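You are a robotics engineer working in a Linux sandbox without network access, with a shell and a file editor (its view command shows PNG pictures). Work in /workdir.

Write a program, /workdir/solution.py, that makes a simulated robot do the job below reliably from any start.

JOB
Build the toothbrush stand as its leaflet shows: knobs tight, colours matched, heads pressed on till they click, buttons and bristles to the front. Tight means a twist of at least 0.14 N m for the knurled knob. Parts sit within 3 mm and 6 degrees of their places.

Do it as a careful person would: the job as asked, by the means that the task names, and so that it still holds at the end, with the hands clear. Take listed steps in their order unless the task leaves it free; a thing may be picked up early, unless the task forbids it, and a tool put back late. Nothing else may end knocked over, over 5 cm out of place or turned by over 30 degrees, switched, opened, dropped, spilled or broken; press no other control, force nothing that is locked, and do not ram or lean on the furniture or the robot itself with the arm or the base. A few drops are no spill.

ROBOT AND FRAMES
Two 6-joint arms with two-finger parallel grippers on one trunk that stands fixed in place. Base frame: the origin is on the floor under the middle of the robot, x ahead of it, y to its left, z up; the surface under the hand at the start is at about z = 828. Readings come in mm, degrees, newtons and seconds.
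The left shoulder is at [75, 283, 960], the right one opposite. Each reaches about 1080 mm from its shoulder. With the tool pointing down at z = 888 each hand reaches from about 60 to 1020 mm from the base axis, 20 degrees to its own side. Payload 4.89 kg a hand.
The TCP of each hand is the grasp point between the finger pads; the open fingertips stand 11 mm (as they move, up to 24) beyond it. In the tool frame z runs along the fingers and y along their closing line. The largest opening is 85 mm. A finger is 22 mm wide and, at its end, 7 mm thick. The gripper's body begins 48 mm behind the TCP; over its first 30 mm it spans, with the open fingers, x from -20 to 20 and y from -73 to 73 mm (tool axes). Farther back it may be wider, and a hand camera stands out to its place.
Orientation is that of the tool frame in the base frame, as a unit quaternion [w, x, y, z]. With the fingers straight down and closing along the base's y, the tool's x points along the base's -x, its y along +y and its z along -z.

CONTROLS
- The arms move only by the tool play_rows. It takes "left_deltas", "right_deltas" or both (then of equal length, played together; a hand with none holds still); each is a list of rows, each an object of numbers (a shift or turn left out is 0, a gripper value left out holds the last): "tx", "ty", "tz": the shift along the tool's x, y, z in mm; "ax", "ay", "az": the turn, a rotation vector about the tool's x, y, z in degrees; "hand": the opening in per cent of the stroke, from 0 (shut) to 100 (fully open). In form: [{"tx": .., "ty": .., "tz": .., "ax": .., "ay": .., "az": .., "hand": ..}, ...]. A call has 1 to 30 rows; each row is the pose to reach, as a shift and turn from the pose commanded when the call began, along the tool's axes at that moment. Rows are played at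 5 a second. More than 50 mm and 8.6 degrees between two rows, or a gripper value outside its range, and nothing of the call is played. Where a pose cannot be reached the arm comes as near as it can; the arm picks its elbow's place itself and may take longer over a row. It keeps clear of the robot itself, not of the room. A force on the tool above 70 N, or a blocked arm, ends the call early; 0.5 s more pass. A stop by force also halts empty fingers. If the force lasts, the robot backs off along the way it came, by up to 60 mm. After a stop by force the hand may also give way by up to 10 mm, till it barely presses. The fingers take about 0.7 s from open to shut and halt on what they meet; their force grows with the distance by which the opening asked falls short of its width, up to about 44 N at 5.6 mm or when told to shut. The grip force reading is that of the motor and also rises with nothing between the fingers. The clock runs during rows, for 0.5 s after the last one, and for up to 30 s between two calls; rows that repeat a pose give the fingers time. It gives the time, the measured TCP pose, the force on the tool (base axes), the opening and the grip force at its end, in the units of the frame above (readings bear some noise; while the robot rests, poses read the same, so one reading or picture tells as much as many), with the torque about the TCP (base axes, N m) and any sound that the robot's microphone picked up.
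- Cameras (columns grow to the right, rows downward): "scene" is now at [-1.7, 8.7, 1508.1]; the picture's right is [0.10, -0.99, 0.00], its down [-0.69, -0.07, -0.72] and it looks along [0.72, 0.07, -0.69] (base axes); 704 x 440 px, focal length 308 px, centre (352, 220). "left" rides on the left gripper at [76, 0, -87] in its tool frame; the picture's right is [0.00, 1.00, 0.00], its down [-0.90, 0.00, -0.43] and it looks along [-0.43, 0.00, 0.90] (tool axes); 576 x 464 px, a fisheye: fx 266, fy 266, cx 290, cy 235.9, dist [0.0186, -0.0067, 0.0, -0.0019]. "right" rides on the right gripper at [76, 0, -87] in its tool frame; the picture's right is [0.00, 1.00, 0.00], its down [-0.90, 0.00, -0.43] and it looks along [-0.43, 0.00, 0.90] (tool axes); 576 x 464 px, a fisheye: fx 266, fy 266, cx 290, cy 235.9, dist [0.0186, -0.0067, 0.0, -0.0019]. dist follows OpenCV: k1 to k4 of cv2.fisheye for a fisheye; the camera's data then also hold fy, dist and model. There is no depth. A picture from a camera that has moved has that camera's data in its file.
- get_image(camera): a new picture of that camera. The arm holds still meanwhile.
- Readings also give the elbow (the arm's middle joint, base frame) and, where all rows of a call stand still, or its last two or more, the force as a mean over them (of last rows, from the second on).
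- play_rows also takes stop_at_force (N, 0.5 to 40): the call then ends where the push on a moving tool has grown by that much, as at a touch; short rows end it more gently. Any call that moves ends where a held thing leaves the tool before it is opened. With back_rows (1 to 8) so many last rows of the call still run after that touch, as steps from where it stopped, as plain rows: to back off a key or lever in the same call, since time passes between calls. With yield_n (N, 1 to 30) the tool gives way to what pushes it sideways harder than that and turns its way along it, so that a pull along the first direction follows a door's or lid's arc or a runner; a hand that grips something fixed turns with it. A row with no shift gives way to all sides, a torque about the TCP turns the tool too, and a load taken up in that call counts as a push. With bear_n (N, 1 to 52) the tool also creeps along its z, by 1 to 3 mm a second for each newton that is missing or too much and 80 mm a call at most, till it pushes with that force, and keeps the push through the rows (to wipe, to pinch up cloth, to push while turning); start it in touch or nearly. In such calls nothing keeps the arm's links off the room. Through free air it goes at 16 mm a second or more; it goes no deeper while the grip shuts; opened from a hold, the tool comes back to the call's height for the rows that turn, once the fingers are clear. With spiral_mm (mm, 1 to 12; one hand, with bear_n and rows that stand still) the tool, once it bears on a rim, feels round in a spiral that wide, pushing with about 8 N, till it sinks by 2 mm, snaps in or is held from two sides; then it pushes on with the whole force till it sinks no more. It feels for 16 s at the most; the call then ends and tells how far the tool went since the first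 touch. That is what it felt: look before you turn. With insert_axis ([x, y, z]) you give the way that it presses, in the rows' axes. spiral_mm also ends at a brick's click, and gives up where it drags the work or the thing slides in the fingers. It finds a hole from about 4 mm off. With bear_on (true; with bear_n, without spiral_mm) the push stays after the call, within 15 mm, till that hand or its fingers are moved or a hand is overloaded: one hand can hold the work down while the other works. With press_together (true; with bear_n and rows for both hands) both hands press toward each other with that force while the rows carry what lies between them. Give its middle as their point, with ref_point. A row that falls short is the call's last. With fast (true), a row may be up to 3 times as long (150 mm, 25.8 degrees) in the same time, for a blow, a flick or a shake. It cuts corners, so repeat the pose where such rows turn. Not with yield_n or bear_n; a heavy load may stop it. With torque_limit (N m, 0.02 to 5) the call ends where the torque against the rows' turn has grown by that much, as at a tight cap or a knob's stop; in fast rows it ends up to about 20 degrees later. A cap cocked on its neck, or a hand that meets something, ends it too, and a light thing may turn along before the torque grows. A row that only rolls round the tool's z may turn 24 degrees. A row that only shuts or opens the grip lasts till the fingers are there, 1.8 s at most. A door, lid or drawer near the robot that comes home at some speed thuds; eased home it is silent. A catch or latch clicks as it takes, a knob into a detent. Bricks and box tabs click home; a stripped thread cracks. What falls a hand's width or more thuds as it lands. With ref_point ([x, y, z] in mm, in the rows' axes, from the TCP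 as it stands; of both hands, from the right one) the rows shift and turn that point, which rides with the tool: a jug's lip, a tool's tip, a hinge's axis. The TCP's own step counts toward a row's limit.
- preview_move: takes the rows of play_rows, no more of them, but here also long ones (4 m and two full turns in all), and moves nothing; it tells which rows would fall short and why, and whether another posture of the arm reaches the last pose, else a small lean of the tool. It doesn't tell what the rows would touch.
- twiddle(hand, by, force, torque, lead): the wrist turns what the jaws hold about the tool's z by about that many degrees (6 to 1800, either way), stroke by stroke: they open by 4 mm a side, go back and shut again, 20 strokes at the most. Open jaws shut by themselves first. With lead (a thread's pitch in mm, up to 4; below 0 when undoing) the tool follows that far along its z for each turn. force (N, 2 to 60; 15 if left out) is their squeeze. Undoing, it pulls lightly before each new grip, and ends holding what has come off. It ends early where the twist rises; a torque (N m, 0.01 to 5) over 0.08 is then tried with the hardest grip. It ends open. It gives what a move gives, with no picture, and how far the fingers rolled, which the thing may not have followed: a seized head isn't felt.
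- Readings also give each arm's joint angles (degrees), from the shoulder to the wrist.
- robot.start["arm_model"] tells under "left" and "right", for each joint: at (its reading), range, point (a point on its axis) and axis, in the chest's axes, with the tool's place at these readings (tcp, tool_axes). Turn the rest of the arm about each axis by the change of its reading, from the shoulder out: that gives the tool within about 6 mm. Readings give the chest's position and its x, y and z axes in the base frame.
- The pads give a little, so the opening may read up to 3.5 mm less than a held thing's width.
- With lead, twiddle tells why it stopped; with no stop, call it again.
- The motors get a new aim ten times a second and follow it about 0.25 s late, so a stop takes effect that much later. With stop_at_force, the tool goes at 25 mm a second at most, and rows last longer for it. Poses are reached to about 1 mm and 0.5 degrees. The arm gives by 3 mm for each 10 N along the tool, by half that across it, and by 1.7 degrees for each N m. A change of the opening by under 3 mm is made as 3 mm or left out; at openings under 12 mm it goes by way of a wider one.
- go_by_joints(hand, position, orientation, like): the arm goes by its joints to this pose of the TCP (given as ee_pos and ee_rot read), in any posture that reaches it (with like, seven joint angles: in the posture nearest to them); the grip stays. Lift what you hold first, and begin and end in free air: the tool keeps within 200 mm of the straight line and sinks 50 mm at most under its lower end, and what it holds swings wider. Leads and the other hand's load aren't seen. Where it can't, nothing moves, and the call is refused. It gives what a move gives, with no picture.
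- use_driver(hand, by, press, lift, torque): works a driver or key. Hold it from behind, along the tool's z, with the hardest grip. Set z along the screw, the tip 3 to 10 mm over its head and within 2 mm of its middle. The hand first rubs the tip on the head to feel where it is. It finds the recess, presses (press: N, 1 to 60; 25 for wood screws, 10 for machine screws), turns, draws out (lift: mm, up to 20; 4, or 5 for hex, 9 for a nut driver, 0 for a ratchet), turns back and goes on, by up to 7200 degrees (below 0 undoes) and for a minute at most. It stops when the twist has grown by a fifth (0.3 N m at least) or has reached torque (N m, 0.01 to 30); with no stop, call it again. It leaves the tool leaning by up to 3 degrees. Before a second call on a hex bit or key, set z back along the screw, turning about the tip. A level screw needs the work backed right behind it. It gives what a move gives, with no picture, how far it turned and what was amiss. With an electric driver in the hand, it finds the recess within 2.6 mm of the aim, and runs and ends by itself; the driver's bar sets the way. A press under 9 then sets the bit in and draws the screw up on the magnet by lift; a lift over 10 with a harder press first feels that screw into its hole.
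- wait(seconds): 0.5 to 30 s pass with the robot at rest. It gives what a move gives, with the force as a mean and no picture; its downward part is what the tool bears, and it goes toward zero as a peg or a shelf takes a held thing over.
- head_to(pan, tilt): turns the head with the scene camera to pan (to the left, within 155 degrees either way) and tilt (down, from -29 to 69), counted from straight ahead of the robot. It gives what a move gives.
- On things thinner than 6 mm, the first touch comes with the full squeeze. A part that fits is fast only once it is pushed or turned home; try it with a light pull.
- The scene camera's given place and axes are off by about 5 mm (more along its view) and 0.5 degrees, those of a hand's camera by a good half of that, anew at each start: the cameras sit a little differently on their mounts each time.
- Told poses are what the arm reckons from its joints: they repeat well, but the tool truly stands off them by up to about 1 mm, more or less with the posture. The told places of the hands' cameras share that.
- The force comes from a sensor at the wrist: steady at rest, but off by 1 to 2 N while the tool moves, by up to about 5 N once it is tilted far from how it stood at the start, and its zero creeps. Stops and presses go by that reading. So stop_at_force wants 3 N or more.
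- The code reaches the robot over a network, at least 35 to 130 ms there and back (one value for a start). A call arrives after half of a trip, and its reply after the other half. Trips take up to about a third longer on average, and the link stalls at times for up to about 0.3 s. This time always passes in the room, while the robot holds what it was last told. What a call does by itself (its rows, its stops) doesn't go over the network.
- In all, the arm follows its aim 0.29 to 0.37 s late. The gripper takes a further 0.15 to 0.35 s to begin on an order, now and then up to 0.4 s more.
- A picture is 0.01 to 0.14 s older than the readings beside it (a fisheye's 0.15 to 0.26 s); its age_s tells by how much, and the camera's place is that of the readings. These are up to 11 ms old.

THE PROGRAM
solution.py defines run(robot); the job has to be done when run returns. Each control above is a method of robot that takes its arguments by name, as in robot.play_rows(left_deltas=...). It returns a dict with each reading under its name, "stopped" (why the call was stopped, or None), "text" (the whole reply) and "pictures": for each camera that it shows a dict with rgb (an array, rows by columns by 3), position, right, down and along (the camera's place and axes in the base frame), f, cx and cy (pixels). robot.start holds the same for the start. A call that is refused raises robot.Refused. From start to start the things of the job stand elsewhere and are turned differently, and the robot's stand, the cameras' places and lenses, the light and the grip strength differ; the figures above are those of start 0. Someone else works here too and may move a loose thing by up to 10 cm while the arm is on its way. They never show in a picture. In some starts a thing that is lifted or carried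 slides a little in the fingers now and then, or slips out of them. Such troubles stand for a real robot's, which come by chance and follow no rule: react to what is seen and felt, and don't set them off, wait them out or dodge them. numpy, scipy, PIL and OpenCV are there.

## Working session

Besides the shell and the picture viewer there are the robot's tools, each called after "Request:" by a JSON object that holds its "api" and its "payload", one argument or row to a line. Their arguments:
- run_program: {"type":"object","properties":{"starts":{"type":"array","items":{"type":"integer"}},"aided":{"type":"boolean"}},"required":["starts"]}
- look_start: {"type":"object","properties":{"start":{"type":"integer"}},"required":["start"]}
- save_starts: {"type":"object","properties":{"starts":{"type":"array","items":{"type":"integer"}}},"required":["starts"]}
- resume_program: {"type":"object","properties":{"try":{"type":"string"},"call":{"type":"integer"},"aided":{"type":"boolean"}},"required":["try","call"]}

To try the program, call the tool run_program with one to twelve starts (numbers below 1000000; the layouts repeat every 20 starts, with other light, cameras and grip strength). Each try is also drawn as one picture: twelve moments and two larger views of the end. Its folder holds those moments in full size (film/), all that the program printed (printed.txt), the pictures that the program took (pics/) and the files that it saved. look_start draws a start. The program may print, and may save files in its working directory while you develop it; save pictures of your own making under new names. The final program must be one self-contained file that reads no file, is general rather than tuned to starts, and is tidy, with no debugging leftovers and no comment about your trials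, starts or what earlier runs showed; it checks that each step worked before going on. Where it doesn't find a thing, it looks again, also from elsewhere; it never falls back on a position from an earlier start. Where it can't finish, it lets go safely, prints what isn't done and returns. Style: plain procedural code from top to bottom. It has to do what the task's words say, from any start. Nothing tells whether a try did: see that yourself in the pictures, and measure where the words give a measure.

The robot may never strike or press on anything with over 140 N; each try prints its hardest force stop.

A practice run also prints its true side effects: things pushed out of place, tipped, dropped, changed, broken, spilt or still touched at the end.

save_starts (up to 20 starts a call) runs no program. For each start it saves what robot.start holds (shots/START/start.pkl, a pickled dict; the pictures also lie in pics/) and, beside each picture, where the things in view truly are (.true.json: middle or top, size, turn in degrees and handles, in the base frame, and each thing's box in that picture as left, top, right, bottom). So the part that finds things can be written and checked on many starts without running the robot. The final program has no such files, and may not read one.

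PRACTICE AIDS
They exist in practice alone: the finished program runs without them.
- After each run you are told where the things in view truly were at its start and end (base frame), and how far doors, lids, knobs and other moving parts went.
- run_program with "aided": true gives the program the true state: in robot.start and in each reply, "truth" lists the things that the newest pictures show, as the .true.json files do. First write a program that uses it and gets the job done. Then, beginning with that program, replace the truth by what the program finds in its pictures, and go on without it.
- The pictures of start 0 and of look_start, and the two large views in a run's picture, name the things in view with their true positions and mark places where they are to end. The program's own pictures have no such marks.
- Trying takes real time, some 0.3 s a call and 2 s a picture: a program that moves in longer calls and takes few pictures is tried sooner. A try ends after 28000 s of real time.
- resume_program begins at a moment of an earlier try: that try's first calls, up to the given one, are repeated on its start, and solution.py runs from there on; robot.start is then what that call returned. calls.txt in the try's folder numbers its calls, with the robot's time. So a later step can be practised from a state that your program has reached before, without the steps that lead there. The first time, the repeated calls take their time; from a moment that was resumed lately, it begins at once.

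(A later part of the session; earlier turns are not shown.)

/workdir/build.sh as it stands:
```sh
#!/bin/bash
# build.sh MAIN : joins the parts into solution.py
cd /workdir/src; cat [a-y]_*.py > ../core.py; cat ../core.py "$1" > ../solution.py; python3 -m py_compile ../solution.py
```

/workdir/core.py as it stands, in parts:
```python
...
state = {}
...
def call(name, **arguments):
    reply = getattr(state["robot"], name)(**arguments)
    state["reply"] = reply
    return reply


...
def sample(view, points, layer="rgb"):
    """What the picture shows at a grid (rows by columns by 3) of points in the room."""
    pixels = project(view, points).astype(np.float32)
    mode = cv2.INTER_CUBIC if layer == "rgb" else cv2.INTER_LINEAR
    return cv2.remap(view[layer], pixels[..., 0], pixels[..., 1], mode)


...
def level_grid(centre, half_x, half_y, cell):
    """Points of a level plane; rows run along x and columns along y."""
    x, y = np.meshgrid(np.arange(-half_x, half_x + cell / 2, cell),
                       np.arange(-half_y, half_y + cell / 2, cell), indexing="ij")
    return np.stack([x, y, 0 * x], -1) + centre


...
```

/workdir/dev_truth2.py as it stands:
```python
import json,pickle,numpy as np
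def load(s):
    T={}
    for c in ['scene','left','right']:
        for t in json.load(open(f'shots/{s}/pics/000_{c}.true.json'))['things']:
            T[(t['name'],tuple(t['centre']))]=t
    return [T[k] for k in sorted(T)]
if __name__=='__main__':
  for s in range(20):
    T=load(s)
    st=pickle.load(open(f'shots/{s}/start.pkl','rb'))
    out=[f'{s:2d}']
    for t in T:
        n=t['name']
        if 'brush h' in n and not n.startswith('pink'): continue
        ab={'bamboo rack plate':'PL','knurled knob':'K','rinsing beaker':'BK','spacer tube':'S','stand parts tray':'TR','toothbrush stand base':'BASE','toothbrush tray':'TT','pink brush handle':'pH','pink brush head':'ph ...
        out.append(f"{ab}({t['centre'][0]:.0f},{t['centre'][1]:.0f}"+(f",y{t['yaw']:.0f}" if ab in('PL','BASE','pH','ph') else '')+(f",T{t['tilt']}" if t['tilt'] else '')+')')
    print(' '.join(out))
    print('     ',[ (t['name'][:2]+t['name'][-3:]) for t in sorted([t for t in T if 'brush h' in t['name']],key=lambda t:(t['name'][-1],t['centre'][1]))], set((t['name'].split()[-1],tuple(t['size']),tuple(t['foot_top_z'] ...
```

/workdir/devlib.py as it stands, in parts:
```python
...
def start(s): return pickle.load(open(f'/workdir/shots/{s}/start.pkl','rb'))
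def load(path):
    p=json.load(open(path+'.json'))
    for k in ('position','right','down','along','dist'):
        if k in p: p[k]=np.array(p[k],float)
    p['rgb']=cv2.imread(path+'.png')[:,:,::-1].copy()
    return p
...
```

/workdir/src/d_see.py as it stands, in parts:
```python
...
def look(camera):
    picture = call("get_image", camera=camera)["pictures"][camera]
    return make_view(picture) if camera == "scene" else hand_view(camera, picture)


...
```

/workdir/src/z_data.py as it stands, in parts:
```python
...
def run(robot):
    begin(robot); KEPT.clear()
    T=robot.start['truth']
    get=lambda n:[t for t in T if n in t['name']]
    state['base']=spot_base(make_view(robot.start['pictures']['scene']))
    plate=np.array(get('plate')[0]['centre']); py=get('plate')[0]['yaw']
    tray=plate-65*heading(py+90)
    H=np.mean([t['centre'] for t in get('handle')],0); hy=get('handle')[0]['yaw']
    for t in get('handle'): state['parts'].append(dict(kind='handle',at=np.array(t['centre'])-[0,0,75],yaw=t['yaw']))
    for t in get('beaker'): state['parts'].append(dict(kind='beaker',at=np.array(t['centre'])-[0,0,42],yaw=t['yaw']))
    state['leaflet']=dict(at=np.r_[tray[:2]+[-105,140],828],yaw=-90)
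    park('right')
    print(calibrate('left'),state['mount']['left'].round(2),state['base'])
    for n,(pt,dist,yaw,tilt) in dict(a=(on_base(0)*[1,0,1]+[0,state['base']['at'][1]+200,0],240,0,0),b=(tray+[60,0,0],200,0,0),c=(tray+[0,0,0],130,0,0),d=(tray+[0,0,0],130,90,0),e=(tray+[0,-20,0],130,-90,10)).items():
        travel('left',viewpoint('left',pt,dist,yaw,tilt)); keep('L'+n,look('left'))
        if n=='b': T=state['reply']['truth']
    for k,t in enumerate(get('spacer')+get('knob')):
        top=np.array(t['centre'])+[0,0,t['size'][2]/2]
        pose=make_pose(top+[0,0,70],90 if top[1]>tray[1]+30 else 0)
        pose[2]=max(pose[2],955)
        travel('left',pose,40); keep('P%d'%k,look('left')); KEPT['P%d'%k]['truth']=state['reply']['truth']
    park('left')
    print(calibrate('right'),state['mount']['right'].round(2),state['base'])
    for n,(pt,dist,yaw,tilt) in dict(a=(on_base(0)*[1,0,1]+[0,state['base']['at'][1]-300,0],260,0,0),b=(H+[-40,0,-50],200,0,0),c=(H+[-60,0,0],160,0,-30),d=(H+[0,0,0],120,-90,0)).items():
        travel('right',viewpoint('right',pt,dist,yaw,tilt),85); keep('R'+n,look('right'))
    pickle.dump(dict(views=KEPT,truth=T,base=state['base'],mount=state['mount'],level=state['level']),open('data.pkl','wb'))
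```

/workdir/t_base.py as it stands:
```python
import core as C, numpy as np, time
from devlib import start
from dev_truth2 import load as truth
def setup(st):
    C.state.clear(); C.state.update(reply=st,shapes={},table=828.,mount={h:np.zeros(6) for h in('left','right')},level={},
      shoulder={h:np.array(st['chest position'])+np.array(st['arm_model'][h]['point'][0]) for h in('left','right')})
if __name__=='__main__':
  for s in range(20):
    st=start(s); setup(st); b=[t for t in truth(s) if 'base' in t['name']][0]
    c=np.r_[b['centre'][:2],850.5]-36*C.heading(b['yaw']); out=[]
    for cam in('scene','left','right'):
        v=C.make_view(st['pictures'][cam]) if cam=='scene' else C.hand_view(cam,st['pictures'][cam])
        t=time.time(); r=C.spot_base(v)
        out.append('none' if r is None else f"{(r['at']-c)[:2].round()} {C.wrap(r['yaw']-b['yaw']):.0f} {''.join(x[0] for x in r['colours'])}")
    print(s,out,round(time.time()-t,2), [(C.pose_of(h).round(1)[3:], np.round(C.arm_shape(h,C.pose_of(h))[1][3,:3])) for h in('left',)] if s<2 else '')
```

Request:
{"api": "run_program", "payload": {
  "starts": [2,4,8,12,17,18],
  "aided": true
}}

```text
start 2: the program crashed; ended at 6 s after 3 calls; force stops 0; side effects: none; picture: runs/005_start2/film.png
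truly, at the start (base frame, mm): toothbrush stand base middle [778.0, 24.0, 876.0], turned -88.0 degrees; spacer tube middle [696.0, 456.0, 859.0], turned -92.0 degrees; spacer tube middle [777.0, 463.0, 859.0], turned -164.0 degrees; bamboo rack plate middle [835.0, 358.0, 850.0], turned -88.0 degrees; rinsing beaker middle [713.0, 313.0, 874.0], turned -47.0 degrees; blue brush handle middle [810.0, -336.0, 907.0], turned -92.0 degrees; pink brush handle middle [813.0, -212.0, 907.0], turned -92.0 degrees; green brush handle middle [808.0, -398.0, 907.0], turned -92.0 degrees; orange brush handle middle [812.0, -274.0, 907.0], turned -92.0 degrees; knurled knob middle [714.0, 383.0, 841.0], turned -88.0 degrees; knurled knob middle [769.0, 385.0, 841.0], turned -88.0 degrees; blue brush head middle [715.0, -271.0, 866.0], turned -92.0 degrees; pink brush head middle [711.0, -395.0, 866.0], turned -92.0 degrees; green brush head middle [717.0, -209.0, 866.0], turned -92.0 degrees; orange brush head middle [713.0, -333.0, 866.0], turned -92.0 degrees; toothbrush tray middle [761.0, -304.0, 841.0], turned -92.0 degrees
truly, at the end (base frame, mm): toothbrush stand base middle [778.0, 24.0, 876.0], turned -88.0 degrees; spacer tube middle [696.0, 456.0, 859.0], turned -92.0 degrees; spacer tube middle [777.0, 463.0, 859.0], turned -164.0 degrees; bamboo rack plate middle [835.0, 358.0, 850.0], turned -88.0 degrees; rinsing beaker middle [713.0, 313.0, 874.0], turned -47.0 degrees; blue brush handle middle [810.0, -336.0, 907.0], turned -92.0 degrees; pink brush handle middle [813.0, -212.0, 907.0], turned -92.0 degrees; green brush handle middle [808.0, -398.0, 907.0], turned -92.0 degrees; orange brush handle middle [812.0, -274.0, 907.0], turned -92.0 degrees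; knurled knob middle [714.0, 383.0, 841.0], turned -88.0 degrees; knurled knob middle [769.0, 385.0, 841.0], turned -88.0 degrees; blue brush head middle [715.0, -271.0, 866.0], turned -92.0 degrees; pink brush head middle [711.0, -395.0, 866.0], turned -92.0 degrees; green brush head middle [717.0, -209.0, 866.0], turned -92.0 degrees; orange brush head middle [713.0, -333.0, 866.0], turned -92.0 degrees; reading glasses middle [960.0, 100.0, 849.0], turned -78.0 degrees
Traceback (most recent call last):
  File "solution.py", line 611, in run
    print(calibrate('left'),state['mount']['left'].round(2),state['base'])
          ~~~~~~~~~^^^^^^^^
  File "solution.py", line 581, in calibrate
    views.append(look(hand))
                 ~~~~^^^^^^
  File "solution.py", line 368, in look
    return make_view(picture) if camera == "scene" else hand_view(camera, picture)
                                                        ~~~~~~~~~^^^^^^^^^^^^^^^^^
  File "solution.py", line 357, in hand_view
    view["tool"] = place, axes = measured(hand)
                                 ~~~~~~~~^^^^^^
  File "solution.py", line 174, in measured
    w, x, y, z = reply[hand + "_ee_rot"]
                 ~~~~~^^^^^^^^^^^^^^^^^^
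KeyError: 'left_ee_rot'

start 4: the program crashed; ended at 6 s after 3 calls; force stops 0; side effects: none; picture: runs/005_start4/film.png
truly, at the start (base frame, mm): toothbrush stand base middle [840.0, -65.0, 876.0], turned -97.0 degrees; spacer tube middle [723.0, 373.0, 859.0], turned 148.0 degrees; spacer tube middle [784.0, 355.0, 859.0], turned -117.0 degrees; bamboo rack plate middle [873.0, 252.0, 850.0], turned -92.0 degrees; rinsing beaker middle [781.0, 157.0, 874.0], turned -8.0 degrees; blue brush handle middle [871.0, -433.0, 907.0], turned -88.0 degrees; pink brush handle middle [868.0, -309.0, 907.0], turned -88.0 degrees; green brush handle middle [873.0, -495.0, 907.0], turned -88.0 degrees; orange brush handle middle [869.0, -371.0, 907.0], turned -88.0 degrees; knurled knob middle [760.0, 266.0, 841.0], turned -27.0 degrees; knurled knob middle [806.0, 270.0, 841.0], turned 80.0 degrees; blue brush head middle [773.0, -374.0, 866.0], turned -88.0 degrees; pink brush head middle [776.0, -498.0, 866.0], turned -88.0 degrees; green brush head middle [771.0, -312.0, 866.0], turned -88.0 degrees; orange brush head middle [774.0, -436.0, 866.0], turned -88.0 degrees; stand parts tray middle [808.0, 254.0, 837.0], turned -92.0 degrees
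truly, at the end (base frame, mm): toothbrush stand base middle [840.0, -65.0, 876.0], turned -97.0 degrees; spacer tube middle [723.0, 373.0, 859.0], turned 148.0 degrees; spacer tube middle [784.0, 355.0, 859.0], turned -117.0 degrees; bamboo rack plate middle [873.0, 252.0, 850.0], turned -92.0 degrees; rinsing beaker middle [781.0, 157.0, 874.0], turned -8.0 degrees; blue brush handle middle [871.0, -433.0, 907.0], turned -88.0 degrees; pink brush handle middle [868.0, -309.0, 907.0], turned -88.0 degrees; green brush handle middle [873.0, -495.0, 907.0], turned -88.0 degrees; orange brush handle middle [869.0, -371.0, 907.0], turned -88.0 degrees; knurled knob middle [760.0, 266.0, 841.0], turned -27.0 degrees; knurled knob middle [806.0, 270.0, 841.0], turned 80.0 degrees; blue brush head middle [773.0, -374.0, 866.0], turned -88.0 degrees; pink brush head middle [776.0, -498.0, 866.0], turned -88.0 degrees; green brush head middle [771.0, -312.0, 866.0], turned -88.0 degrees; orange brush head middle [774.0, -436.0, 866.0], turned -88.0 degrees; reading glasses middle [1010.0, 0.0, 849.0], turned -78.0 degrees
Traceback (most recent call last):
  File "solution.py", line 611, in run
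    print(calibrate('left'),state['mount']['left'].round(2),state['base'])
          ~~~~~~~~~^^^^^^^^
  File "solution.py", line 581, in calibrate
    views.append(look(hand))
                 ~~~~^^^^^^
  File "solution.py", line 368, in look
    return make_view(picture) if camera == "scene" else hand_view(camera, picture)
                                                        ~~~~~~~~~^^^^^^^^^^^^^^^^^
  File "solution.py", line 357, in hand_view
    view["tool"] = place, axes = measured(hand)
                                 ~~~~~~~~^^^^^^
  File "solution.py", line 174, in measured
    w, x, y, z = reply[hand + "_ee_rot"]
                 ~~~~~^^^^^^^^^^^^^^^^^^
KeyError: 'left_ee_rot'

start 8: the program crashed; ended at 6 s after 3 calls; force stops 0; side effects: none; picture: runs/005_start8/film.png
truly, at the start (base frame, mm): toothbrush stand base middle [658.0, -12.0, 876.0], turned -87.0 degrees; spacer tube middle [593.0, 428.0, 859.0], turned 13.0 degrees; spacer tube middle [586.0, 298.0, 859.0], turned 62.0 degrees; bamboo rack plate middle [730.0, 320.0, 850.0], turned -85.0 degrees; rinsing beaker middle [633.0, 233.0, 874.0], turned -14.0 degrees; blue brush handle middle [702.0, -382.0, 907.0], turned -96.0 degrees; pink brush handle middle [716.0, -259.0, 907.0], turned -96.0 degrees; green brush handle middle [696.0, -444.0, 907.0], turned -96.0 degrees; orange brush handle middle [709.0, -321.0, 907.0], turned -96.0 degrees; knurled knob middle [608.0, 340.0, 841.0], turned -85.0 degrees; knurled knob middle [663.0, 345.0, 841.0], turned -85.0 degrees; blue brush head middle [612.0, -310.0, 866.0], turned -96.0 degrees; pink brush head middle [599.0, -433.0, 866.0], turned -96.0 degrees; green brush head middle [619.0, -248.0, 866.0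], turned -96.0 degrees; orange brush head middle [606.0, -372.0, 866.0], turned -96.0 degrees; toothbrush tray middle [656.0, -346.0, 841.0], turned -96.0 degrees
truly, at the end (base frame, mm): toothbrush stand base middle [658.0, -12.0, 876.0], turned -87.0 degrees; spacer tube middle [593.0, 428.0, 859.0], turned 13.0 degrees; spacer tube middle [586.0, 298.0, 859.0], turned 62.0 degrees; bamboo rack plate middle [730.0, 320.0, 850.0], turned -85.0 degrees; rinsing beaker middle [633.0, 233.0, 874.0], turned -14.0 degrees; blue brush handle middle [702.0, -382.0, 907.0], turned -96.0 degrees; pink brush handle middle [716.0, -259.0, 907.0], turned -96.0 degrees; green brush handle middle [696.0, -444.0, 907.0], turned -96.0 degrees; orange brush handle middle [709.0, -321.0, 907.0], turned -96.0 degrees; knurled knob middle [608.0, 340.0, 841.0], turned -85.0 degrees; knurled knob middle [663.0, 345.0, 841.0], turned -85.0 degrees; blue brush head middle [612.0, -310.0, 866.0], turned -96.0 degrees; pink brush head middle [599.0, -433.0, 866.0], turned -96.0 degrees; green brush head middle [619.0, -248.0, 866.0], turned -96.0 degrees; orange brush head middle [606.0, -372.0, 866.0], turned -96.0 degrees; reading glasses middle [860.0, 50.0, 849.0], turned -78.0 degrees
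Traceback (most recent call last):
  File "solution.py", line 611, in run
    print(calibrate('left'),state['mount']['left'].round(2),state['base'])
          ~~~~~~~~~^^^^^^^^
  File "solution.py", line 581, in calibrate
    views.append(look(hand))
                 ~~~~^^^^^^
  File "solution.py", line 368, in look
    return make_view(picture) if camera == "scene" else hand_view(camera, picture)
                                                        ~~~~~~~~~^^^^^^^^^^^^^^^^^
  File "solution.py", line 357, in hand_view
    view["tool"] = place, axes = measured(hand)
                                 ~~~~~~~~^^^^^^
  File "solution.py", line 174, in measured
    w, x, y, z = reply[hand + "_ee_rot"]
                 ~~~~~^^^^^^^^^^^^^^^^^^
KeyError: 'left_ee_rot'

start 12: the program crashed; ended at 6 s after 3 calls; force stops 0; side effects: none; picture: runs/005_start12/film.png
truly, at the start (base frame, mm): toothbrush stand base middle [643.0, 29.0, 876.0], turned -84.0 degrees; spacer tube middle [599.0, 324.0, 859.0], turned 39.0 degrees; spacer tube middle [625.0, 285.0, 859.0], turned 123.0 degrees; bamboo rack plate middle [685.0, 343.0, 850.0], turned -94.0 degrees; rinsing beaker middle [555.0, 261.0, 874.0], turned 151.0 degrees; blue brush handle middle [671.0, -329.0, 907.0], turned -90.0 degrees; pink brush handle middle [671.0, -205.0, 907.0], turned -90.0 degrees; green brush handle middle [670.0, -391.0, 907.0], turned -90.0 degrees; orange brush handle middle [671.0, -267.0, 907.0], turned -90.0 degrees; knurled knob middle [568.0, 382.0, 841.0], turned -94.0 degrees; knurled knob middle [623.0, 378.0, 841.0], turned -94.0 degrees; blue brush head middle [574.0, -266.0, 866.0], turned -90.0 degrees; pink brush head middle [574.0, -390.0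, 866.0], turned -90.0 degrees; green brush head middle [574.0, -204.0, 866.0], turned -90.0 degrees; orange brush head middle [574.0, -328.0, 866.0], turned -90.0 degrees; toothbrush tray middle [621.0, -298.0, 841.0], turned -90.0 degrees
truly, at the end (base frame, mm): toothbrush stand base middle [643.0, 29.0, 876.0], turned -84.0 degrees; spacer tube middle [599.0, 324.0, 859.0], turned 39.0 degrees; spacer tube middle [625.0, 285.0, 859.0], turned 123.0 degrees; bamboo rack plate middle [685.0, 343.0, 850.0], turned -94.0 degrees; rinsing beaker middle [555.0, 261.0, 874.0], turned 151.0 degrees; blue brush handle middle [671.0, -329.0, 907.0], turned -90.0 degrees; pink brush handle middle [671.0, -205.0, 907.0], turned -90.0 degrees; green brush handle middle [670.0, -391.0, 907.0], turned -90.0 degrees; orange brush handle middle [671.0, -267.0, 907.0], turned -90.0 degrees; knurled knob middle [568.0, 382.0, 841.0], turned -94.0 degrees; knurled knob middle [623.0, 378.0, 841.0], turned -94.0 degrees; blue brush head middle [574.0, -266.0, 866.0], turned -90.0 degrees; pink brush head middle [574.0, -390.0, 866.0], turned -90.0 degrees; green brush head middle [574.0, -204.0, 866.0], turned -90.0 degrees; orange brush head middle [574.0, -328.0, 866.0], turned -90.0 degrees; reading glasses middle [810.0, 100.0, 849.0], turned -78.0 degrees
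Traceback (most recent call last):
  File "solution.py", line 611, in run
    print(calibrate('left'),state['mount']['left'].round(2),state['base'])
          ~~~~~~~~~^^^^^^^^
  File "solution.py", line 581, in calibrate
    views.append(look(hand))
                 ~~~~^^^^^^
  File "solution.py", line 368, in look
    return make_view(picture) if camera == "scene" else hand_view(camera, picture)
                                                        ~~~~~~~~~^^^^^^^^^^^^^^^^^
  File "solution.py", line 357, in hand_view
    view["tool"] = place, axes = measured(hand)
                                 ~~~~~~~~^^^^^^
  File "solution.py", line 174, in measured
    w, x, y, z = reply[hand + "_ee_rot"]
                 ~~~~~^^^^^^^^^^^^^^^^^^
KeyError: 'left_ee_rot'

start 17: the program crashed; ended at 6 s after 3 calls; force stops 0; side effects: none; picture: runs/005_start17/film.png
truly, at the start (base frame, mm): toothbrush stand base middle [656.0, 17.0, 876.0], turned 128.0 degrees; spacer tube middle [626.0, 454.0, 859.0], turned -99.0 degrees; spacer tube middle [668.0, 351.0, 859.0], turned 86.0 degrees; bamboo rack plate middle [731.0, 346.0, 850.0], turned -99.0 degrees; rinsing beaker middle [594.0, 311.0, 874.0], turned -132.0 degrees; blue brush handle middle [721.0, -332.0, 907.0], turned -84.0 degrees; pink brush handle middle [709.0, -209.0, 907.0], turned -84.0 degrees; green brush handle middle [727.0, -394.0, 907.0], turned -84.0 degrees; orange brush handle middle [715.0, -271.0, 907.0], turned -84.0 degrees; knurled knob middle [600.0, 412.0, 841.0], turned -157.0 degrees; knurled knob middle [674.0, 404.0, 841.0], turned 110.0 degrees; blue brush head middle [618.0, -280.0, 866.0], turned -84.0 degrees; pink brush head middle [631.0, -403.0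, 866.0], turned -84.0 degrees; green brush head middle [612.0, -218.0, 866.0], turned -84.0 degrees; orange brush head middle [624.0, -342.0, 866.0], turned -84.0 degrees; stand parts tray middle [666.0, 356.0, 837.0], turned -99.0 degrees
truly, at the end (base frame, mm): toothbrush stand base middle [656.0, 17.0, 876.0], turned 128.0 degrees; spacer tube middle [626.0, 454.0, 859.0], turned -99.0 degrees; spacer tube middle [668.0, 351.0, 859.0], turned 86.0 degrees; bamboo rack plate middle [731.0, 346.0, 850.0], turned -99.0 degrees; rinsing beaker middle [594.0, 311.0, 874.0], turned -132.0 degrees; blue brush handle middle [721.0, -332.0, 907.0], turned -84.0 degrees; pink brush handle middle [709.0, -209.0, 907.0], turned -84.0 degrees; green brush handle middle [727.0, -394.0, 907.0], turned -84.0 degrees; orange brush handle middle [715.0, -271.0, 907.0], turned -84.0 degrees; knurled knob middle [600.0, 412.0, 841.0], turned -157.0 degrees; knurled knob middle [674.0, 404.0, 841.0], turned 110.0 degrees; blue brush head middle [618.0, -280.0, 866.0], turned -84.0 degrees; pink brush head middle [631.0, -403.0, 866.0], turned -84.0 degrees; green brush head middle [612.0, -218.0, 866.0], turned -84.0 degrees; orange brush head middle [624.0, -342.0, 866.0], turned -84.0 degrees; silver ring middle [830.0, -40.0, 832.0], turned -90.0 degrees
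Traceback (most recent call last):
  File "solution.py", line 611, in run
    print(calibrate('left'),state['mount']['left'].round(2),state['base'])
          ~~~~~~~~~^^^^^^^^
  File "solution.py", line 581, in calibrate
    views.append(look(hand))
                 ~~~~^^^^^^
  File "solution.py", line 368, in look
    return make_view(picture) if camera == "scene" else hand_view(camera, picture)
                                                        ~~~~~~~~~^^^^^^^^^^^^^^^^^
  File "solution.py", line 357, in hand_view
    view["tool"] = place, axes = measured(hand)
                                 ~~~~~~~~^^^^^^
  File "solution.py", line 174, in measured
    w, x, y, z = reply[hand + "_ee_rot"]
                 ~~~~~^^^^^^^^^^^^^^^^^^
KeyError: 'left_ee_rot'

start 18: the program crashed; ended at 6 s after 3 calls; force stops 0; side effects: none; picture: runs/005_start18/film.png
truly, at the start (base frame, mm): toothbrush stand base middle [729.0, -23.0, 876.0], turned 100.0 degrees; spacer tube middle [639.0, 404.0, 859.0], turned -44.0 degrees; spacer tube middle [681.0, 366.0, 859.0], turned 43.0 degrees; bamboo rack plate middle [730.0, 296.0, 850.0], turned -95.0 degrees; rinsing beaker middle [617.0, 245.0, 874.0], turned -50.0 degrees; blue brush handle middle [710.0, -376.0, 907.0], turned -93.0 degrees; pink brush handle middle [717.0, -252.0, 907.0], turned -93.0 degrees; green brush handle middle [706.0, -438.0, 907.0], turned -93.0 degrees; orange brush handle middle [713.0, -314.0, 907.0], turned -93.0 degrees; knurled knob middle [613.0, 336.0, 841.0], turned -95.0 degrees; knurled knob middle [668.0, 332.0, 841.0], turned -95.0 degrees; blue brush head middle [616.0, -308.0, 866.0], turned -93.0 degrees; pink brush head middle [609.0, -432.0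, 866.0], turned -93.0 degrees; green brush head middle [620.0, -246.0, 866.0], turned -93.0 degrees; orange brush head middle [613.0, -370.0, 866.0], turned -93.0 degrees; stand parts tray middle [665.0, 302.0, 837.0], turned -95.0 degrees
truly, at the end (base frame, mm): toothbrush stand base middle [729.0, -23.0, 876.0], turned 100.0 degrees; spacer tube middle [639.0, 404.0, 859.0], turned -44.0 degrees; spacer tube middle [681.0, 366.0, 859.0], turned 43.0 degrees; bamboo rack plate middle [730.0, 296.0, 850.0], turned -95.0 degrees; rinsing beaker middle [617.0, 245.0, 874.0], turned -50.0 degrees; blue brush handle middle [710.0, -376.0, 907.0], turned -93.0 degrees; pink brush handle middle [717.0, -252.0, 907.0], turned -93.0 degrees; green brush handle middle [706.0, -438.0, 907.0], turned -93.0 degrees; orange brush handle middle [713.0, -314.0, 907.0], turned -93.0 degrees; knurled knob middle [613.0, 336.0, 841.0], turned -95.0 degrees; knurled knob middle [668.0, 332.0, 841.0], turned -95.0 degrees; blue brush head middle [616.0, -308.0, 866.0], turned -93.0 degrees; pink brush head middle [609.0, -432.0, 866.0], turned -93.0 degrees; green brush head middle [620.0, -246.0, 866.0], turned -93.0 degrees; orange brush head middle [613.0, -370.0, 866.0], turned -93.0 degrees; silver ring middle [830.0, -90.0, 832.0], turned -90.0 degrees
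Traceback (most recent call last):
  File "solution.py", line 611, in run
    print(calibrate('left'),state['mount']['left'].round(2),state['base'])
          ~~~~~~~~~^^^^^^^^
  File "solution.py", line 581, in calibrate
    views.append(look(hand))
                 ~~~~^^^^^^
  File "solution.py", line 368, in look
    return make_view(picture) if camera == "scene" else hand_view(camera, picture)
                                                        ~~~~~~~~~^^^^^^^^^^^^^^^^^
  File "solution.py", line 357, in hand_view
    view["tool"] = place, axes = measured(hand)
                                 ~~~~~~~~^^^^^^
  File "solution.py", line 174, in measured
    w, x, y, z = reply[hand + "_ee_rot"]
                 ~~~~~^^^^^^^^^^^^^^^^^^
KeyError: 'left_ee_rot'
```

```bash
cd /workdir/src; python3 - <<'E'
import re
s=open('d_see.py').read()
s=s.replace('''picture = call("get_image", camera=camera)["pictures"][camera]''','''picture = state["robot"].get_image(camera=camera)["pictures"][camera]''')
open('d_see.py','w').write(s)
s=open('z_data.py').read()
s=s.replace("        if n=='b': T=state['reply']['truth']\n","").replace("KEPT['P%d'%k]['truth']=state['reply']['truth']","KEPT['P%d'%k]['truth']=call('wait',seconds=.5)['truth']")
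open('z_data.py','w').write(s)
E
../build.sh z_data.py
```

```text
(no output)
```

Request:
{"api": "run_program", "payload": {
  "starts": [4],
  "aided": true
}}

```text
start 4: the program ran to its end; ended at 111 s after 64 calls; force stops 0; side effects: none; picture: runs/006_start4/film.png
truly, at the start (base frame, mm): toothbrush stand base middle [840.0, -65.0, 876.0], turned -97.0 degrees; spacer tube middle [723.0, 373.0, 859.0], turned 148.0 degrees; spacer tube middle [784.0, 355.0, 859.0], turned -117.0 degrees; bamboo rack plate middle [873.0, 252.0, 850.0], turned -92.0 degrees; rinsing beaker middle [781.0, 157.0, 874.0], turned -8.0 degrees; blue brush handle middle [871.0, -433.0, 907.0], turned -88.0 degrees; pink brush handle middle [868.0, -309.0, 907.0], turned -88.0 degrees; green brush handle middle [873.0, -495.0, 907.0], turned -88.0 degrees; orange brush handle middle [869.0, -371.0, 907.0], turned -88.0 degrees; knurled knob middle [760.0, 266.0, 841.0], turned -27.0 degrees; knurled knob middle [806.0, 270.0, 841.0], turned 80.0 degrees; blue brush head middle [773.0, -374.0, 866.0], turned -88.0 degrees; pink brush head middle [776.0, -498.0, 866.0], turned -88.0 degrees; green brush head middle [771.0, -312.0, 866.0], turned -88.0 degrees; orange brush head middle [774.0, -436.0, 866.0], turned -88.0 degrees; stand parts tray middle [808.0, 254.0, 837.0], turned -92.0 degrees
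truly, at the end (base frame, mm): toothbrush stand base middle [840.0, -65.0, 876.0], turned -97.0 degrees; spacer tube middle [723.0, 373.0, 859.0], turned 148.0 degrees; spacer tube middle [784.0, 355.0, 859.0], turned -117.0 degrees; bamboo rack plate middle [873.0, 252.0, 850.0], turned -92.0 degrees; rinsing beaker middle [781.0, 157.0, 874.0], turned -8.0 degrees; blue brush handle middle [871.0, -433.0, 907.0], turned -88.0 degrees; pink brush handle middle [868.0, -309.0, 907.0], turned -88.0 degrees; green brush handle middle [873.0, -495.0, 907.0], turned -88.0 degrees; orange brush handle middle [869.0, -371.0, 907.0], turned -88.0 degrees; knurled knob middle [760.0, 266.0, 841.0], turned -27.0 degrees; knurled knob middle [806.0, 270.0, 841.0], turned 80.0 degrees; blue brush head middle [773.0, -374.0, 866.0], turned -88.0 degrees; pink brush head middle [776.0, -498.0, 866.0], turned -88.0 degrees; green brush head middle [771.0, -312.0, 866.0], turned -88.0 degrees; orange brush head middle [774.0, -436.0, 866.0], turned -88.0 degrees; toothbrush tray middle [820.0, -403.0, 841.0], turned -88.0 degrees
True [ 0.49 -1.84 -1.41 -0.12  0.05  0.09] {'at': array([844.51615348, -29.59831094, 850.30928959]), 'yaw': np.float64(-97.2802172177966), 'colours': ['blue', 'pink', 'green', 'orange']}
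True [ 0.31  2.86 -3.12  0.1   0.23  0.14] {'at': array([844.57980678, -30.84209599, 850.31033189]), 'yaw': np.float64(-97.19814926281485), 'colours': ['blue', 'pink', 'green', 'orange']}
```

Request:
{"api": "run_program", "payload": {
  "starts": [8,12,17,18],
  "aided": true
}}

```text
start 8: the program ran to its end; ended at 115 s after 64 calls; force stops 0; side effects: none; picture: runs/007_start8/film.png
truly, at the start (base frame, mm): toothbrush stand base middle [658.0, -12.0, 876.0], turned -87.0 degrees; spacer tube middle [593.0, 428.0, 859.0], turned 13.0 degrees; spacer tube middle [586.0, 298.0, 859.0], turned 62.0 degrees; bamboo rack plate middle [730.0, 320.0, 850.0], turned -85.0 degrees; rinsing beaker middle [633.0, 233.0, 874.0], turned -14.0 degrees; blue brush handle middle [702.0, -382.0, 907.0], turned -96.0 degrees; pink brush handle middle [716.0, -259.0, 907.0], turned -96.0 degrees; green brush handle middle [696.0, -444.0, 907.0], turned -96.0 degrees; orange brush handle middle [709.0, -321.0, 907.0], turned -96.0 degrees; knurled knob middle [608.0, 340.0, 841.0], turned -85.0 degrees; knurled knob middle [663.0, 345.0, 841.0], turned -85.0 degrees; blue brush head middle [612.0, -310.0, 866.0], turned -96.0 degrees; pink brush head middle [599.0, -433.0, 866.0], turned -96.0 degrees; green brush head middle [619.0, -248.0, 866.0], turned -96.0 degrees; orange brush head middle [606.0, -372.0, 866.0], turned -96.0 degrees; toothbrush tray middle [656.0, -346.0, 841.0], turned -96.0 degrees
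truly, at the end (base frame, mm): toothbrush stand base middle [658.0, -12.0, 876.0], turned -87.0 degrees; spacer tube middle [593.0, 428.0, 859.0], turned 13.0 degrees; spacer tube middle [586.0, 298.0, 859.0], turned 62.0 degrees; bamboo rack plate middle [730.0, 320.0, 850.0], turned -85.0 degrees; rinsing beaker middle [633.0, 233.0, 874.0], turned -14.0 degrees; blue brush handle middle [702.0, -382.0, 907.0], turned -96.0 degrees; pink brush handle middle [716.0, -259.0, 907.0], turned -96.0 degrees; green brush handle middle [696.0, -444.0, 907.0], turned -96.0 degrees; orange brush handle middle [709.0, -321.0, 907.0], turned -96.0 degrees; knurled knob middle [608.0, 340.0, 841.0], turned -85.0 degrees; knurled knob middle [663.0, 345.0, 841.0], turned -85.0 degrees; blue brush head middle [612.0, -310.0, 866.0], turned -96.0 degrees; pink brush head middle [599.0, -433.0, 866.0], turned -96.0 degrees; green brush head middle [619.0, -248.0, 866.0], turned -96.0 degrees; orange brush head middle [606.0, -372.0, 866.0], turned -96.0 degrees; toothbrush tray middle [656.0, -346.0, 841.0], turned -96.0 degrees
True [-0.4   3.07  2.74 -0.04 -0.08 -0.17] {'at': array([656.27504489,  24.1782652 , 850.32523936]), 'yaw': np.float64(-87.16784985412622), 'colours': ['blue', 'pink', 'green', 'orange']}
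True [ 0.79  1.1   1.54 -0.09 -0.1  -0.18] {'at': array([655.82530895,  24.89571104, 850.49138828]), 'yaw': np.float64(-87.19318759010442), 'colours': ['blue', 'pink', 'green', 'orange']}

start 12: the program ran to its end; ended at 107 s after 64 calls; force stops 0; side effects: none; picture: runs/007_start12/film.png
truly, at the start (base frame, mm): toothbrush stand base middle [643.0, 29.0, 876.0], turned -84.0 degrees; spacer tube middle [599.0, 324.0, 859.0], turned 39.0 degrees; spacer tube middle [625.0, 285.0, 859.0], turned 123.0 degrees; bamboo rack plate middle [685.0, 343.0, 850.0], turned -94.0 degrees; rinsing beaker middle [555.0, 261.0, 874.0], turned 151.0 degrees; blue brush handle middle [671.0, -329.0, 907.0], turned -90.0 degrees; pink brush handle middle [671.0, -205.0, 907.0], turned -90.0 degrees; green brush handle middle [670.0, -391.0, 907.0], turned -90.0 degrees; orange brush handle middle [671.0, -267.0, 907.0], turned -90.0 degrees; knurled knob middle [568.0, 382.0, 841.0], turned -94.0 degrees; knurled knob middle [623.0, 378.0, 841.0], turned -94.0 degrees; blue brush head middle [574.0, -266.0, 866.0], turned -90.0 degrees; pink brush head middle [574.0, -390.0, 866.0], turned -90.0 degrees; green brush head middle [574.0, -204.0, 866.0], turned -90.0 degrees; orange brush head middle [574.0, -328.0, 866.0], turned -90.0 degrees; toothbrush tray middle [621.0, -298.0, 841.0], turned -90.0 degrees
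truly, at the end (base frame, mm): toothbrush stand base middle [643.0, 29.0, 876.0], turned -84.0 degrees; spacer tube middle [599.0, 324.0, 859.0], turned 39.0 degrees; spacer tube middle [625.0, 285.0, 859.0], turned 123.0 degrees; bamboo rack plate middle [685.0, 343.0, 850.0], turned -94.0 degrees; rinsing beaker middle [555.0, 261.0, 874.0], turned 151.0 degrees; blue brush handle middle [671.0, -329.0, 907.0], turned -90.0 degrees; pink brush handle middle [671.0, -205.0, 907.0], turned -90.0 degrees; green brush handle middle [670.0, -391.0, 907.0], turned -90.0 degrees; orange brush handle middle [671.0, -267.0, 907.0], turned -90.0 degrees; knurled knob middle [568.0, 382.0, 841.0], turned -94.0 degrees; knurled knob middle [623.0, 378.0, 841.0], turned -94.0 degrees; blue brush head middle [574.0, -266.0, 866.0], turned -90.0 degrees; pink brush head middle [574.0, -390.0, 866.0], turned -90.0 degrees; green brush head middle [574.0, -204.0, 866.0], turned -90.0 degrees; orange brush head middle [574.0, -328.0, 866.0], turned -90.0 degrees; toothbrush tray middle [621.0, -298.0, 841.0], turned -90.0 degrees
True [-2.06 -2.19 -5.43 -0.17  0.2  -0.04] {'at': array([639.12133104,  65.6597846 , 850.56457337]), 'yaw': np.float64(-83.9959028757699), 'colours': ['blue', 'pink', 'green', 'orange']}
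True [ 2.89 -0.91 -0.07  0.08 -0.3  -0.06] {'at': array([639.31722113,  65.08554421, 850.7255858 ]), 'yaw': np.float64(-84.09588744414899), 'colours': ['blue', 'pink', 'green', 'orange']}

start 17: the program ran to its end; ended at 114 s after 64 calls; force stops 0; side effects: none; picture: runs/007_start17/film.png
truly, at the start (base frame, mm): toothbrush stand base middle [656.0, 17.0, 876.0], turned 128.0 degrees; spacer tube middle [626.0, 454.0, 859.0], turned -99.0 degrees; spacer tube middle [668.0, 351.0, 859.0], turned 86.0 degrees; bamboo rack plate middle [731.0, 346.0, 850.0], turned -99.0 degrees; rinsing beaker middle [594.0, 311.0, 874.0], turned -132.0 degrees; blue brush handle middle [721.0, -332.0, 907.0], turned -84.0 degrees; pink brush handle middle [709.0, -209.0, 907.0], turned -84.0 degrees; green brush handle middle [727.0, -394.0, 907.0], turned -84.0 degrees; orange brush handle middle [715.0, -271.0, 907.0], turned -84.0 degrees; knurled knob middle [600.0, 412.0, 841.0], turned -157.0 degrees; knurled knob middle [674.0, 404.0, 841.0], turned 110.0 degrees; blue brush head middle [618.0, -280.0, 866.0], turned -84.0 degrees; pink brush head middle [631.0, -403.0, 866.0], turned -84.0 degrees; green brush head middle [612.0, -218.0, 866.0], turned -84.0 degrees; orange brush head middle [624.0, -342.0, 866.0], turned -84.0 degrees; stand parts tray middle [666.0, 356.0, 837.0], turned -99.0 degrees
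truly, at the end (base frame, mm): toothbrush stand base middle [656.0, 17.0, 876.0], turned 128.0 degrees; spacer tube middle [626.0, 454.0, 859.0], turned -99.0 degrees; spacer tube middle [668.0, 351.0, 859.0], turned 86.0 degrees; bamboo rack plate middle [731.0, 346.0, 850.0], turned -99.0 degrees; rinsing beaker middle [594.0, 311.0, 874.0], turned -132.0 degrees; blue brush handle middle [721.0, -332.0, 907.0], turned -84.0 degrees; pink brush handle middle [709.0, -209.0, 907.0], turned -84.0 degrees; green brush handle middle [727.0, -394.0, 907.0], turned -84.0 degrees; orange brush handle middle [715.0, -271.0, 907.0], turned -84.0 degrees; knurled knob middle [600.0, 412.0, 841.0], turned -157.0 degrees; knurled knob middle [674.0, 404.0, 841.0], turned 110.0 degrees; blue brush head middle [618.0, -280.0, 866.0], turned -84.0 degrees; pink brush head middle [631.0, -403.0, 866.0], turned -84.0 degrees; green brush head middle [612.0, -218.0, 866.0], turned -84.0 degrees; orange brush head middle [624.0, -342.0, 866.0], turned -84.0 degrees; toothbrush tray middle [668.0, -306.0, 841.0], turned -84.0 degrees
True [1.76 2.23 0.75 0.04 0.55 0.09] {'at': array([677.18519158, -11.62314457, 850.06354966]), 'yaw': np.float64(127.76337949424264), 'colours': ['blue', 'pink', 'green', 'orange']}
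True [-1.15 -1.68 -7.29  0.24  0.28  0.  ] {'at': array([678.29061791, -12.11100227, 850.68200329]), 'yaw': np.float64(127.74149848456248), 'colours': ['blue', 'pink', 'green', 'orange']}

start 18: the program ran to its end; ended at 112 s after 64 calls; force stops 0; side effects: none; picture: runs/007_start18/film.png
truly, at the start (base frame, mm): toothbrush stand base middle [729.0, -23.0, 876.0], turned 100.0 degrees; spacer tube middle [639.0, 404.0, 859.0], turned -44.0 degrees; spacer tube middle [681.0, 366.0, 859.0], turned 43.0 degrees; bamboo rack plate middle [730.0, 296.0, 850.0], turned -95.0 degrees; rinsing beaker middle [617.0, 245.0, 874.0], turned -50.0 degrees; blue brush handle middle [710.0, -376.0, 907.0], turned -93.0 degrees; pink brush handle middle [717.0, -252.0, 907.0], turned -93.0 degrees; green brush handle middle [706.0, -438.0, 907.0], turned -93.0 degrees; orange brush handle middle [713.0, -314.0, 907.0], turned -93.0 degrees; knurled knob middle [613.0, 336.0, 841.0], turned -95.0 degrees; knurled knob middle [668.0, 332.0, 841.0], turned -95.0 degrees; blue brush head middle [616.0, -308.0, 866.0], turned -93.0 degrees; pink brush head middle [609.0, -432.0, 866.0], turned -93.0 degrees; green brush head middle [620.0, -246.0, 866.0], turned -93.0 degrees; orange brush head middle [613.0, -370.0, 866.0], turned -93.0 degrees; stand parts tray middle [665.0, 302.0, 837.0], turned -95.0 degrees
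truly, at the end (base frame, mm): toothbrush stand base middle [729.0, -23.0, 876.0], turned 100.0 degrees; spacer tube middle [639.0, 404.0, 859.0], turned -44.0 degrees; spacer tube middle [681.0, 366.0, 859.0], turned 43.0 degrees; bamboo rack plate middle [730.0, 296.0, 850.0], turned -95.0 degrees; rinsing beaker middle [617.0, 245.0, 874.0], turned -50.0 degrees; blue brush handle middle [710.0, -376.0, 907.0], turned -93.0 degrees; pink brush handle middle [717.0, -252.0, 907.0], turned -93.0 degrees; green brush handle middle [706.0, -438.0, 907.0], turned -93.0 degrees; orange brush handle middle [713.0, -314.0, 907.0], turned -93.0 degrees; knurled knob middle [613.0, 336.0, 841.0], turned -95.0 degrees; knurled knob middle [668.0, 332.0, 841.0], turned -95.0 degrees; blue brush head middle [616.0, -308.0, 866.0], turned -93.0 degrees; pink brush head middle [609.0, -432.0, 866.0], turned -93.0 degrees; green brush head middle [620.0, -246.0, 866.0], turned -93.0 degrees; orange brush head middle [613.0, -370.0, 866.0], turned -93.0 degrees; toothbrush tray middle [662.0, -342.0, 841.0], turned -93.0 degrees
truly, parts that move: battery tester test button slides from 0 (shut) to 3 (open) mm: -0 at the start, -0 to -0 on the way, -0 at the end
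True [ 2.04  1.84  3.71  0.32 -0.05 -0.34] {'at': array([735.53593331, -58.12690013, 850.4318609 ]), 'yaw': np.float64(100.50113345632921), 'colours': ['blue', 'pink', 'green', 'orange']}
True [-1.5  -1.16 -2.12 -0.19  0.05 -0.07] {'at': array([735.65546138, -58.13508349, 850.18063256]), 'yaw': np.float64(100.54431334725885), 'colours': ['blue', 'pink', 'green', 'orange']}
```

```bash
cd /workdir; ls runs; python3 -c "
import pickle,cv2,glob,numpy as np
D=pickle.load(open('runs/006_start4/data.pkl','rb'))
ims=[]
for k,v in D['views'].items():
    im=v['rgb'][:,:,::-1].copy(); c,_=cv2.findContours(v['free'],cv2.RETR_LIST,cv2.CHAIN_APPROX_NONE); cv2.drawContours(im,c,-1,(0,255,255),1)
    cv2.putText(im,k,(5,25),0,1,(255,255,255),2); ims.append(cv2.resize(im,None,fx=.75,fy=.75,interpolation=cv2.INTER_AREA))
ims=ims[:8]+ims[9:]
cv2.imwrite('v/a.png',np.vstack([np.hstack(ims[i:i+4]) for i in (0,4,8)]))
"
```

```text
002_start1
003_start2
004_start0
005_start12
005_start17
005_start18
005_start2
005_start4
005_start8
006_start4
007_start12
007_start17
007_start18
007_start8
```

View /workdir/v/a.png

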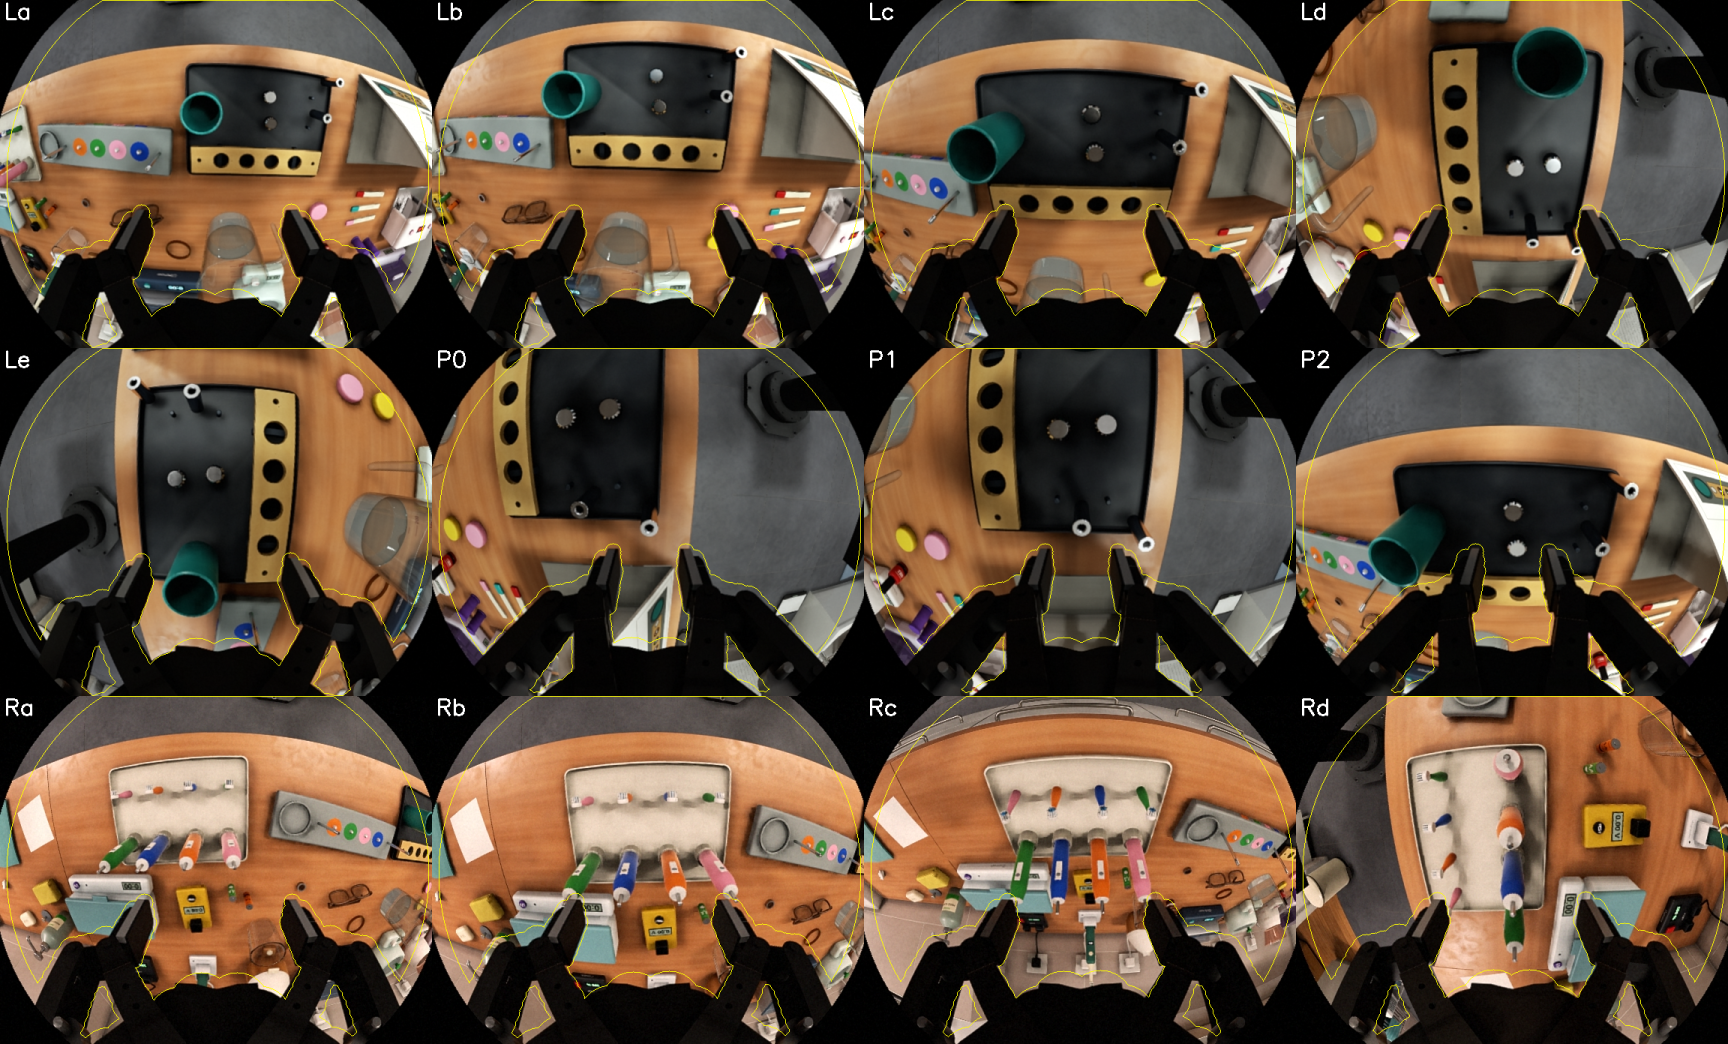

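```bash
cd /workdir; cat > t_data.py <<'E'
import core as C, numpy as np, pickle, glob, cv2, time
from t_base import setup
from devlib import start
def datasets():
    for d in ['006_start4','007_start8','007_start12','007_start17','007_start18']:
        D=pickle.load(open(f'runs/{d}/data.pkl','rb')); s=int(d.split('start')[1]); setup(start(s))
        C.state.update(base=D['base'],mount=D['mount'],level=D['level'],parts=[],trays={})
        for v in D['views'].values(): v['rgb']=v['rgb'].astype(np.float32)/255; v['free']=v['free'].astype(np.float32)
        D['get']=lambda n,D=D:[t for t in D['truth'] if n in t['name']]
        yield s,D
def show(rgb,g=0.7): return (255*np.clip(rgb,0,1)**g).astype(np.uint8)[:,:,::-1].copy()
if __name__=='__main__':
  rows=[]
  for s,D in datasets():
    for t in D['get']('spacer')[:1]+D['get']('knob')[:1]:
        top=np.array(t['centre'])+[0,0,t['size'][2]/2]
        rows.append(np.hstack([show(C.sample(v,C.level_grid(top,16,16,.25)))[::-1,::-1] for k,v in D['views'].items() if k[0]!='R']))
  cv2.imwrite('v/a.png',np.vstack(rows))
E
python3 t_data.py
```

```text
(no output)
```

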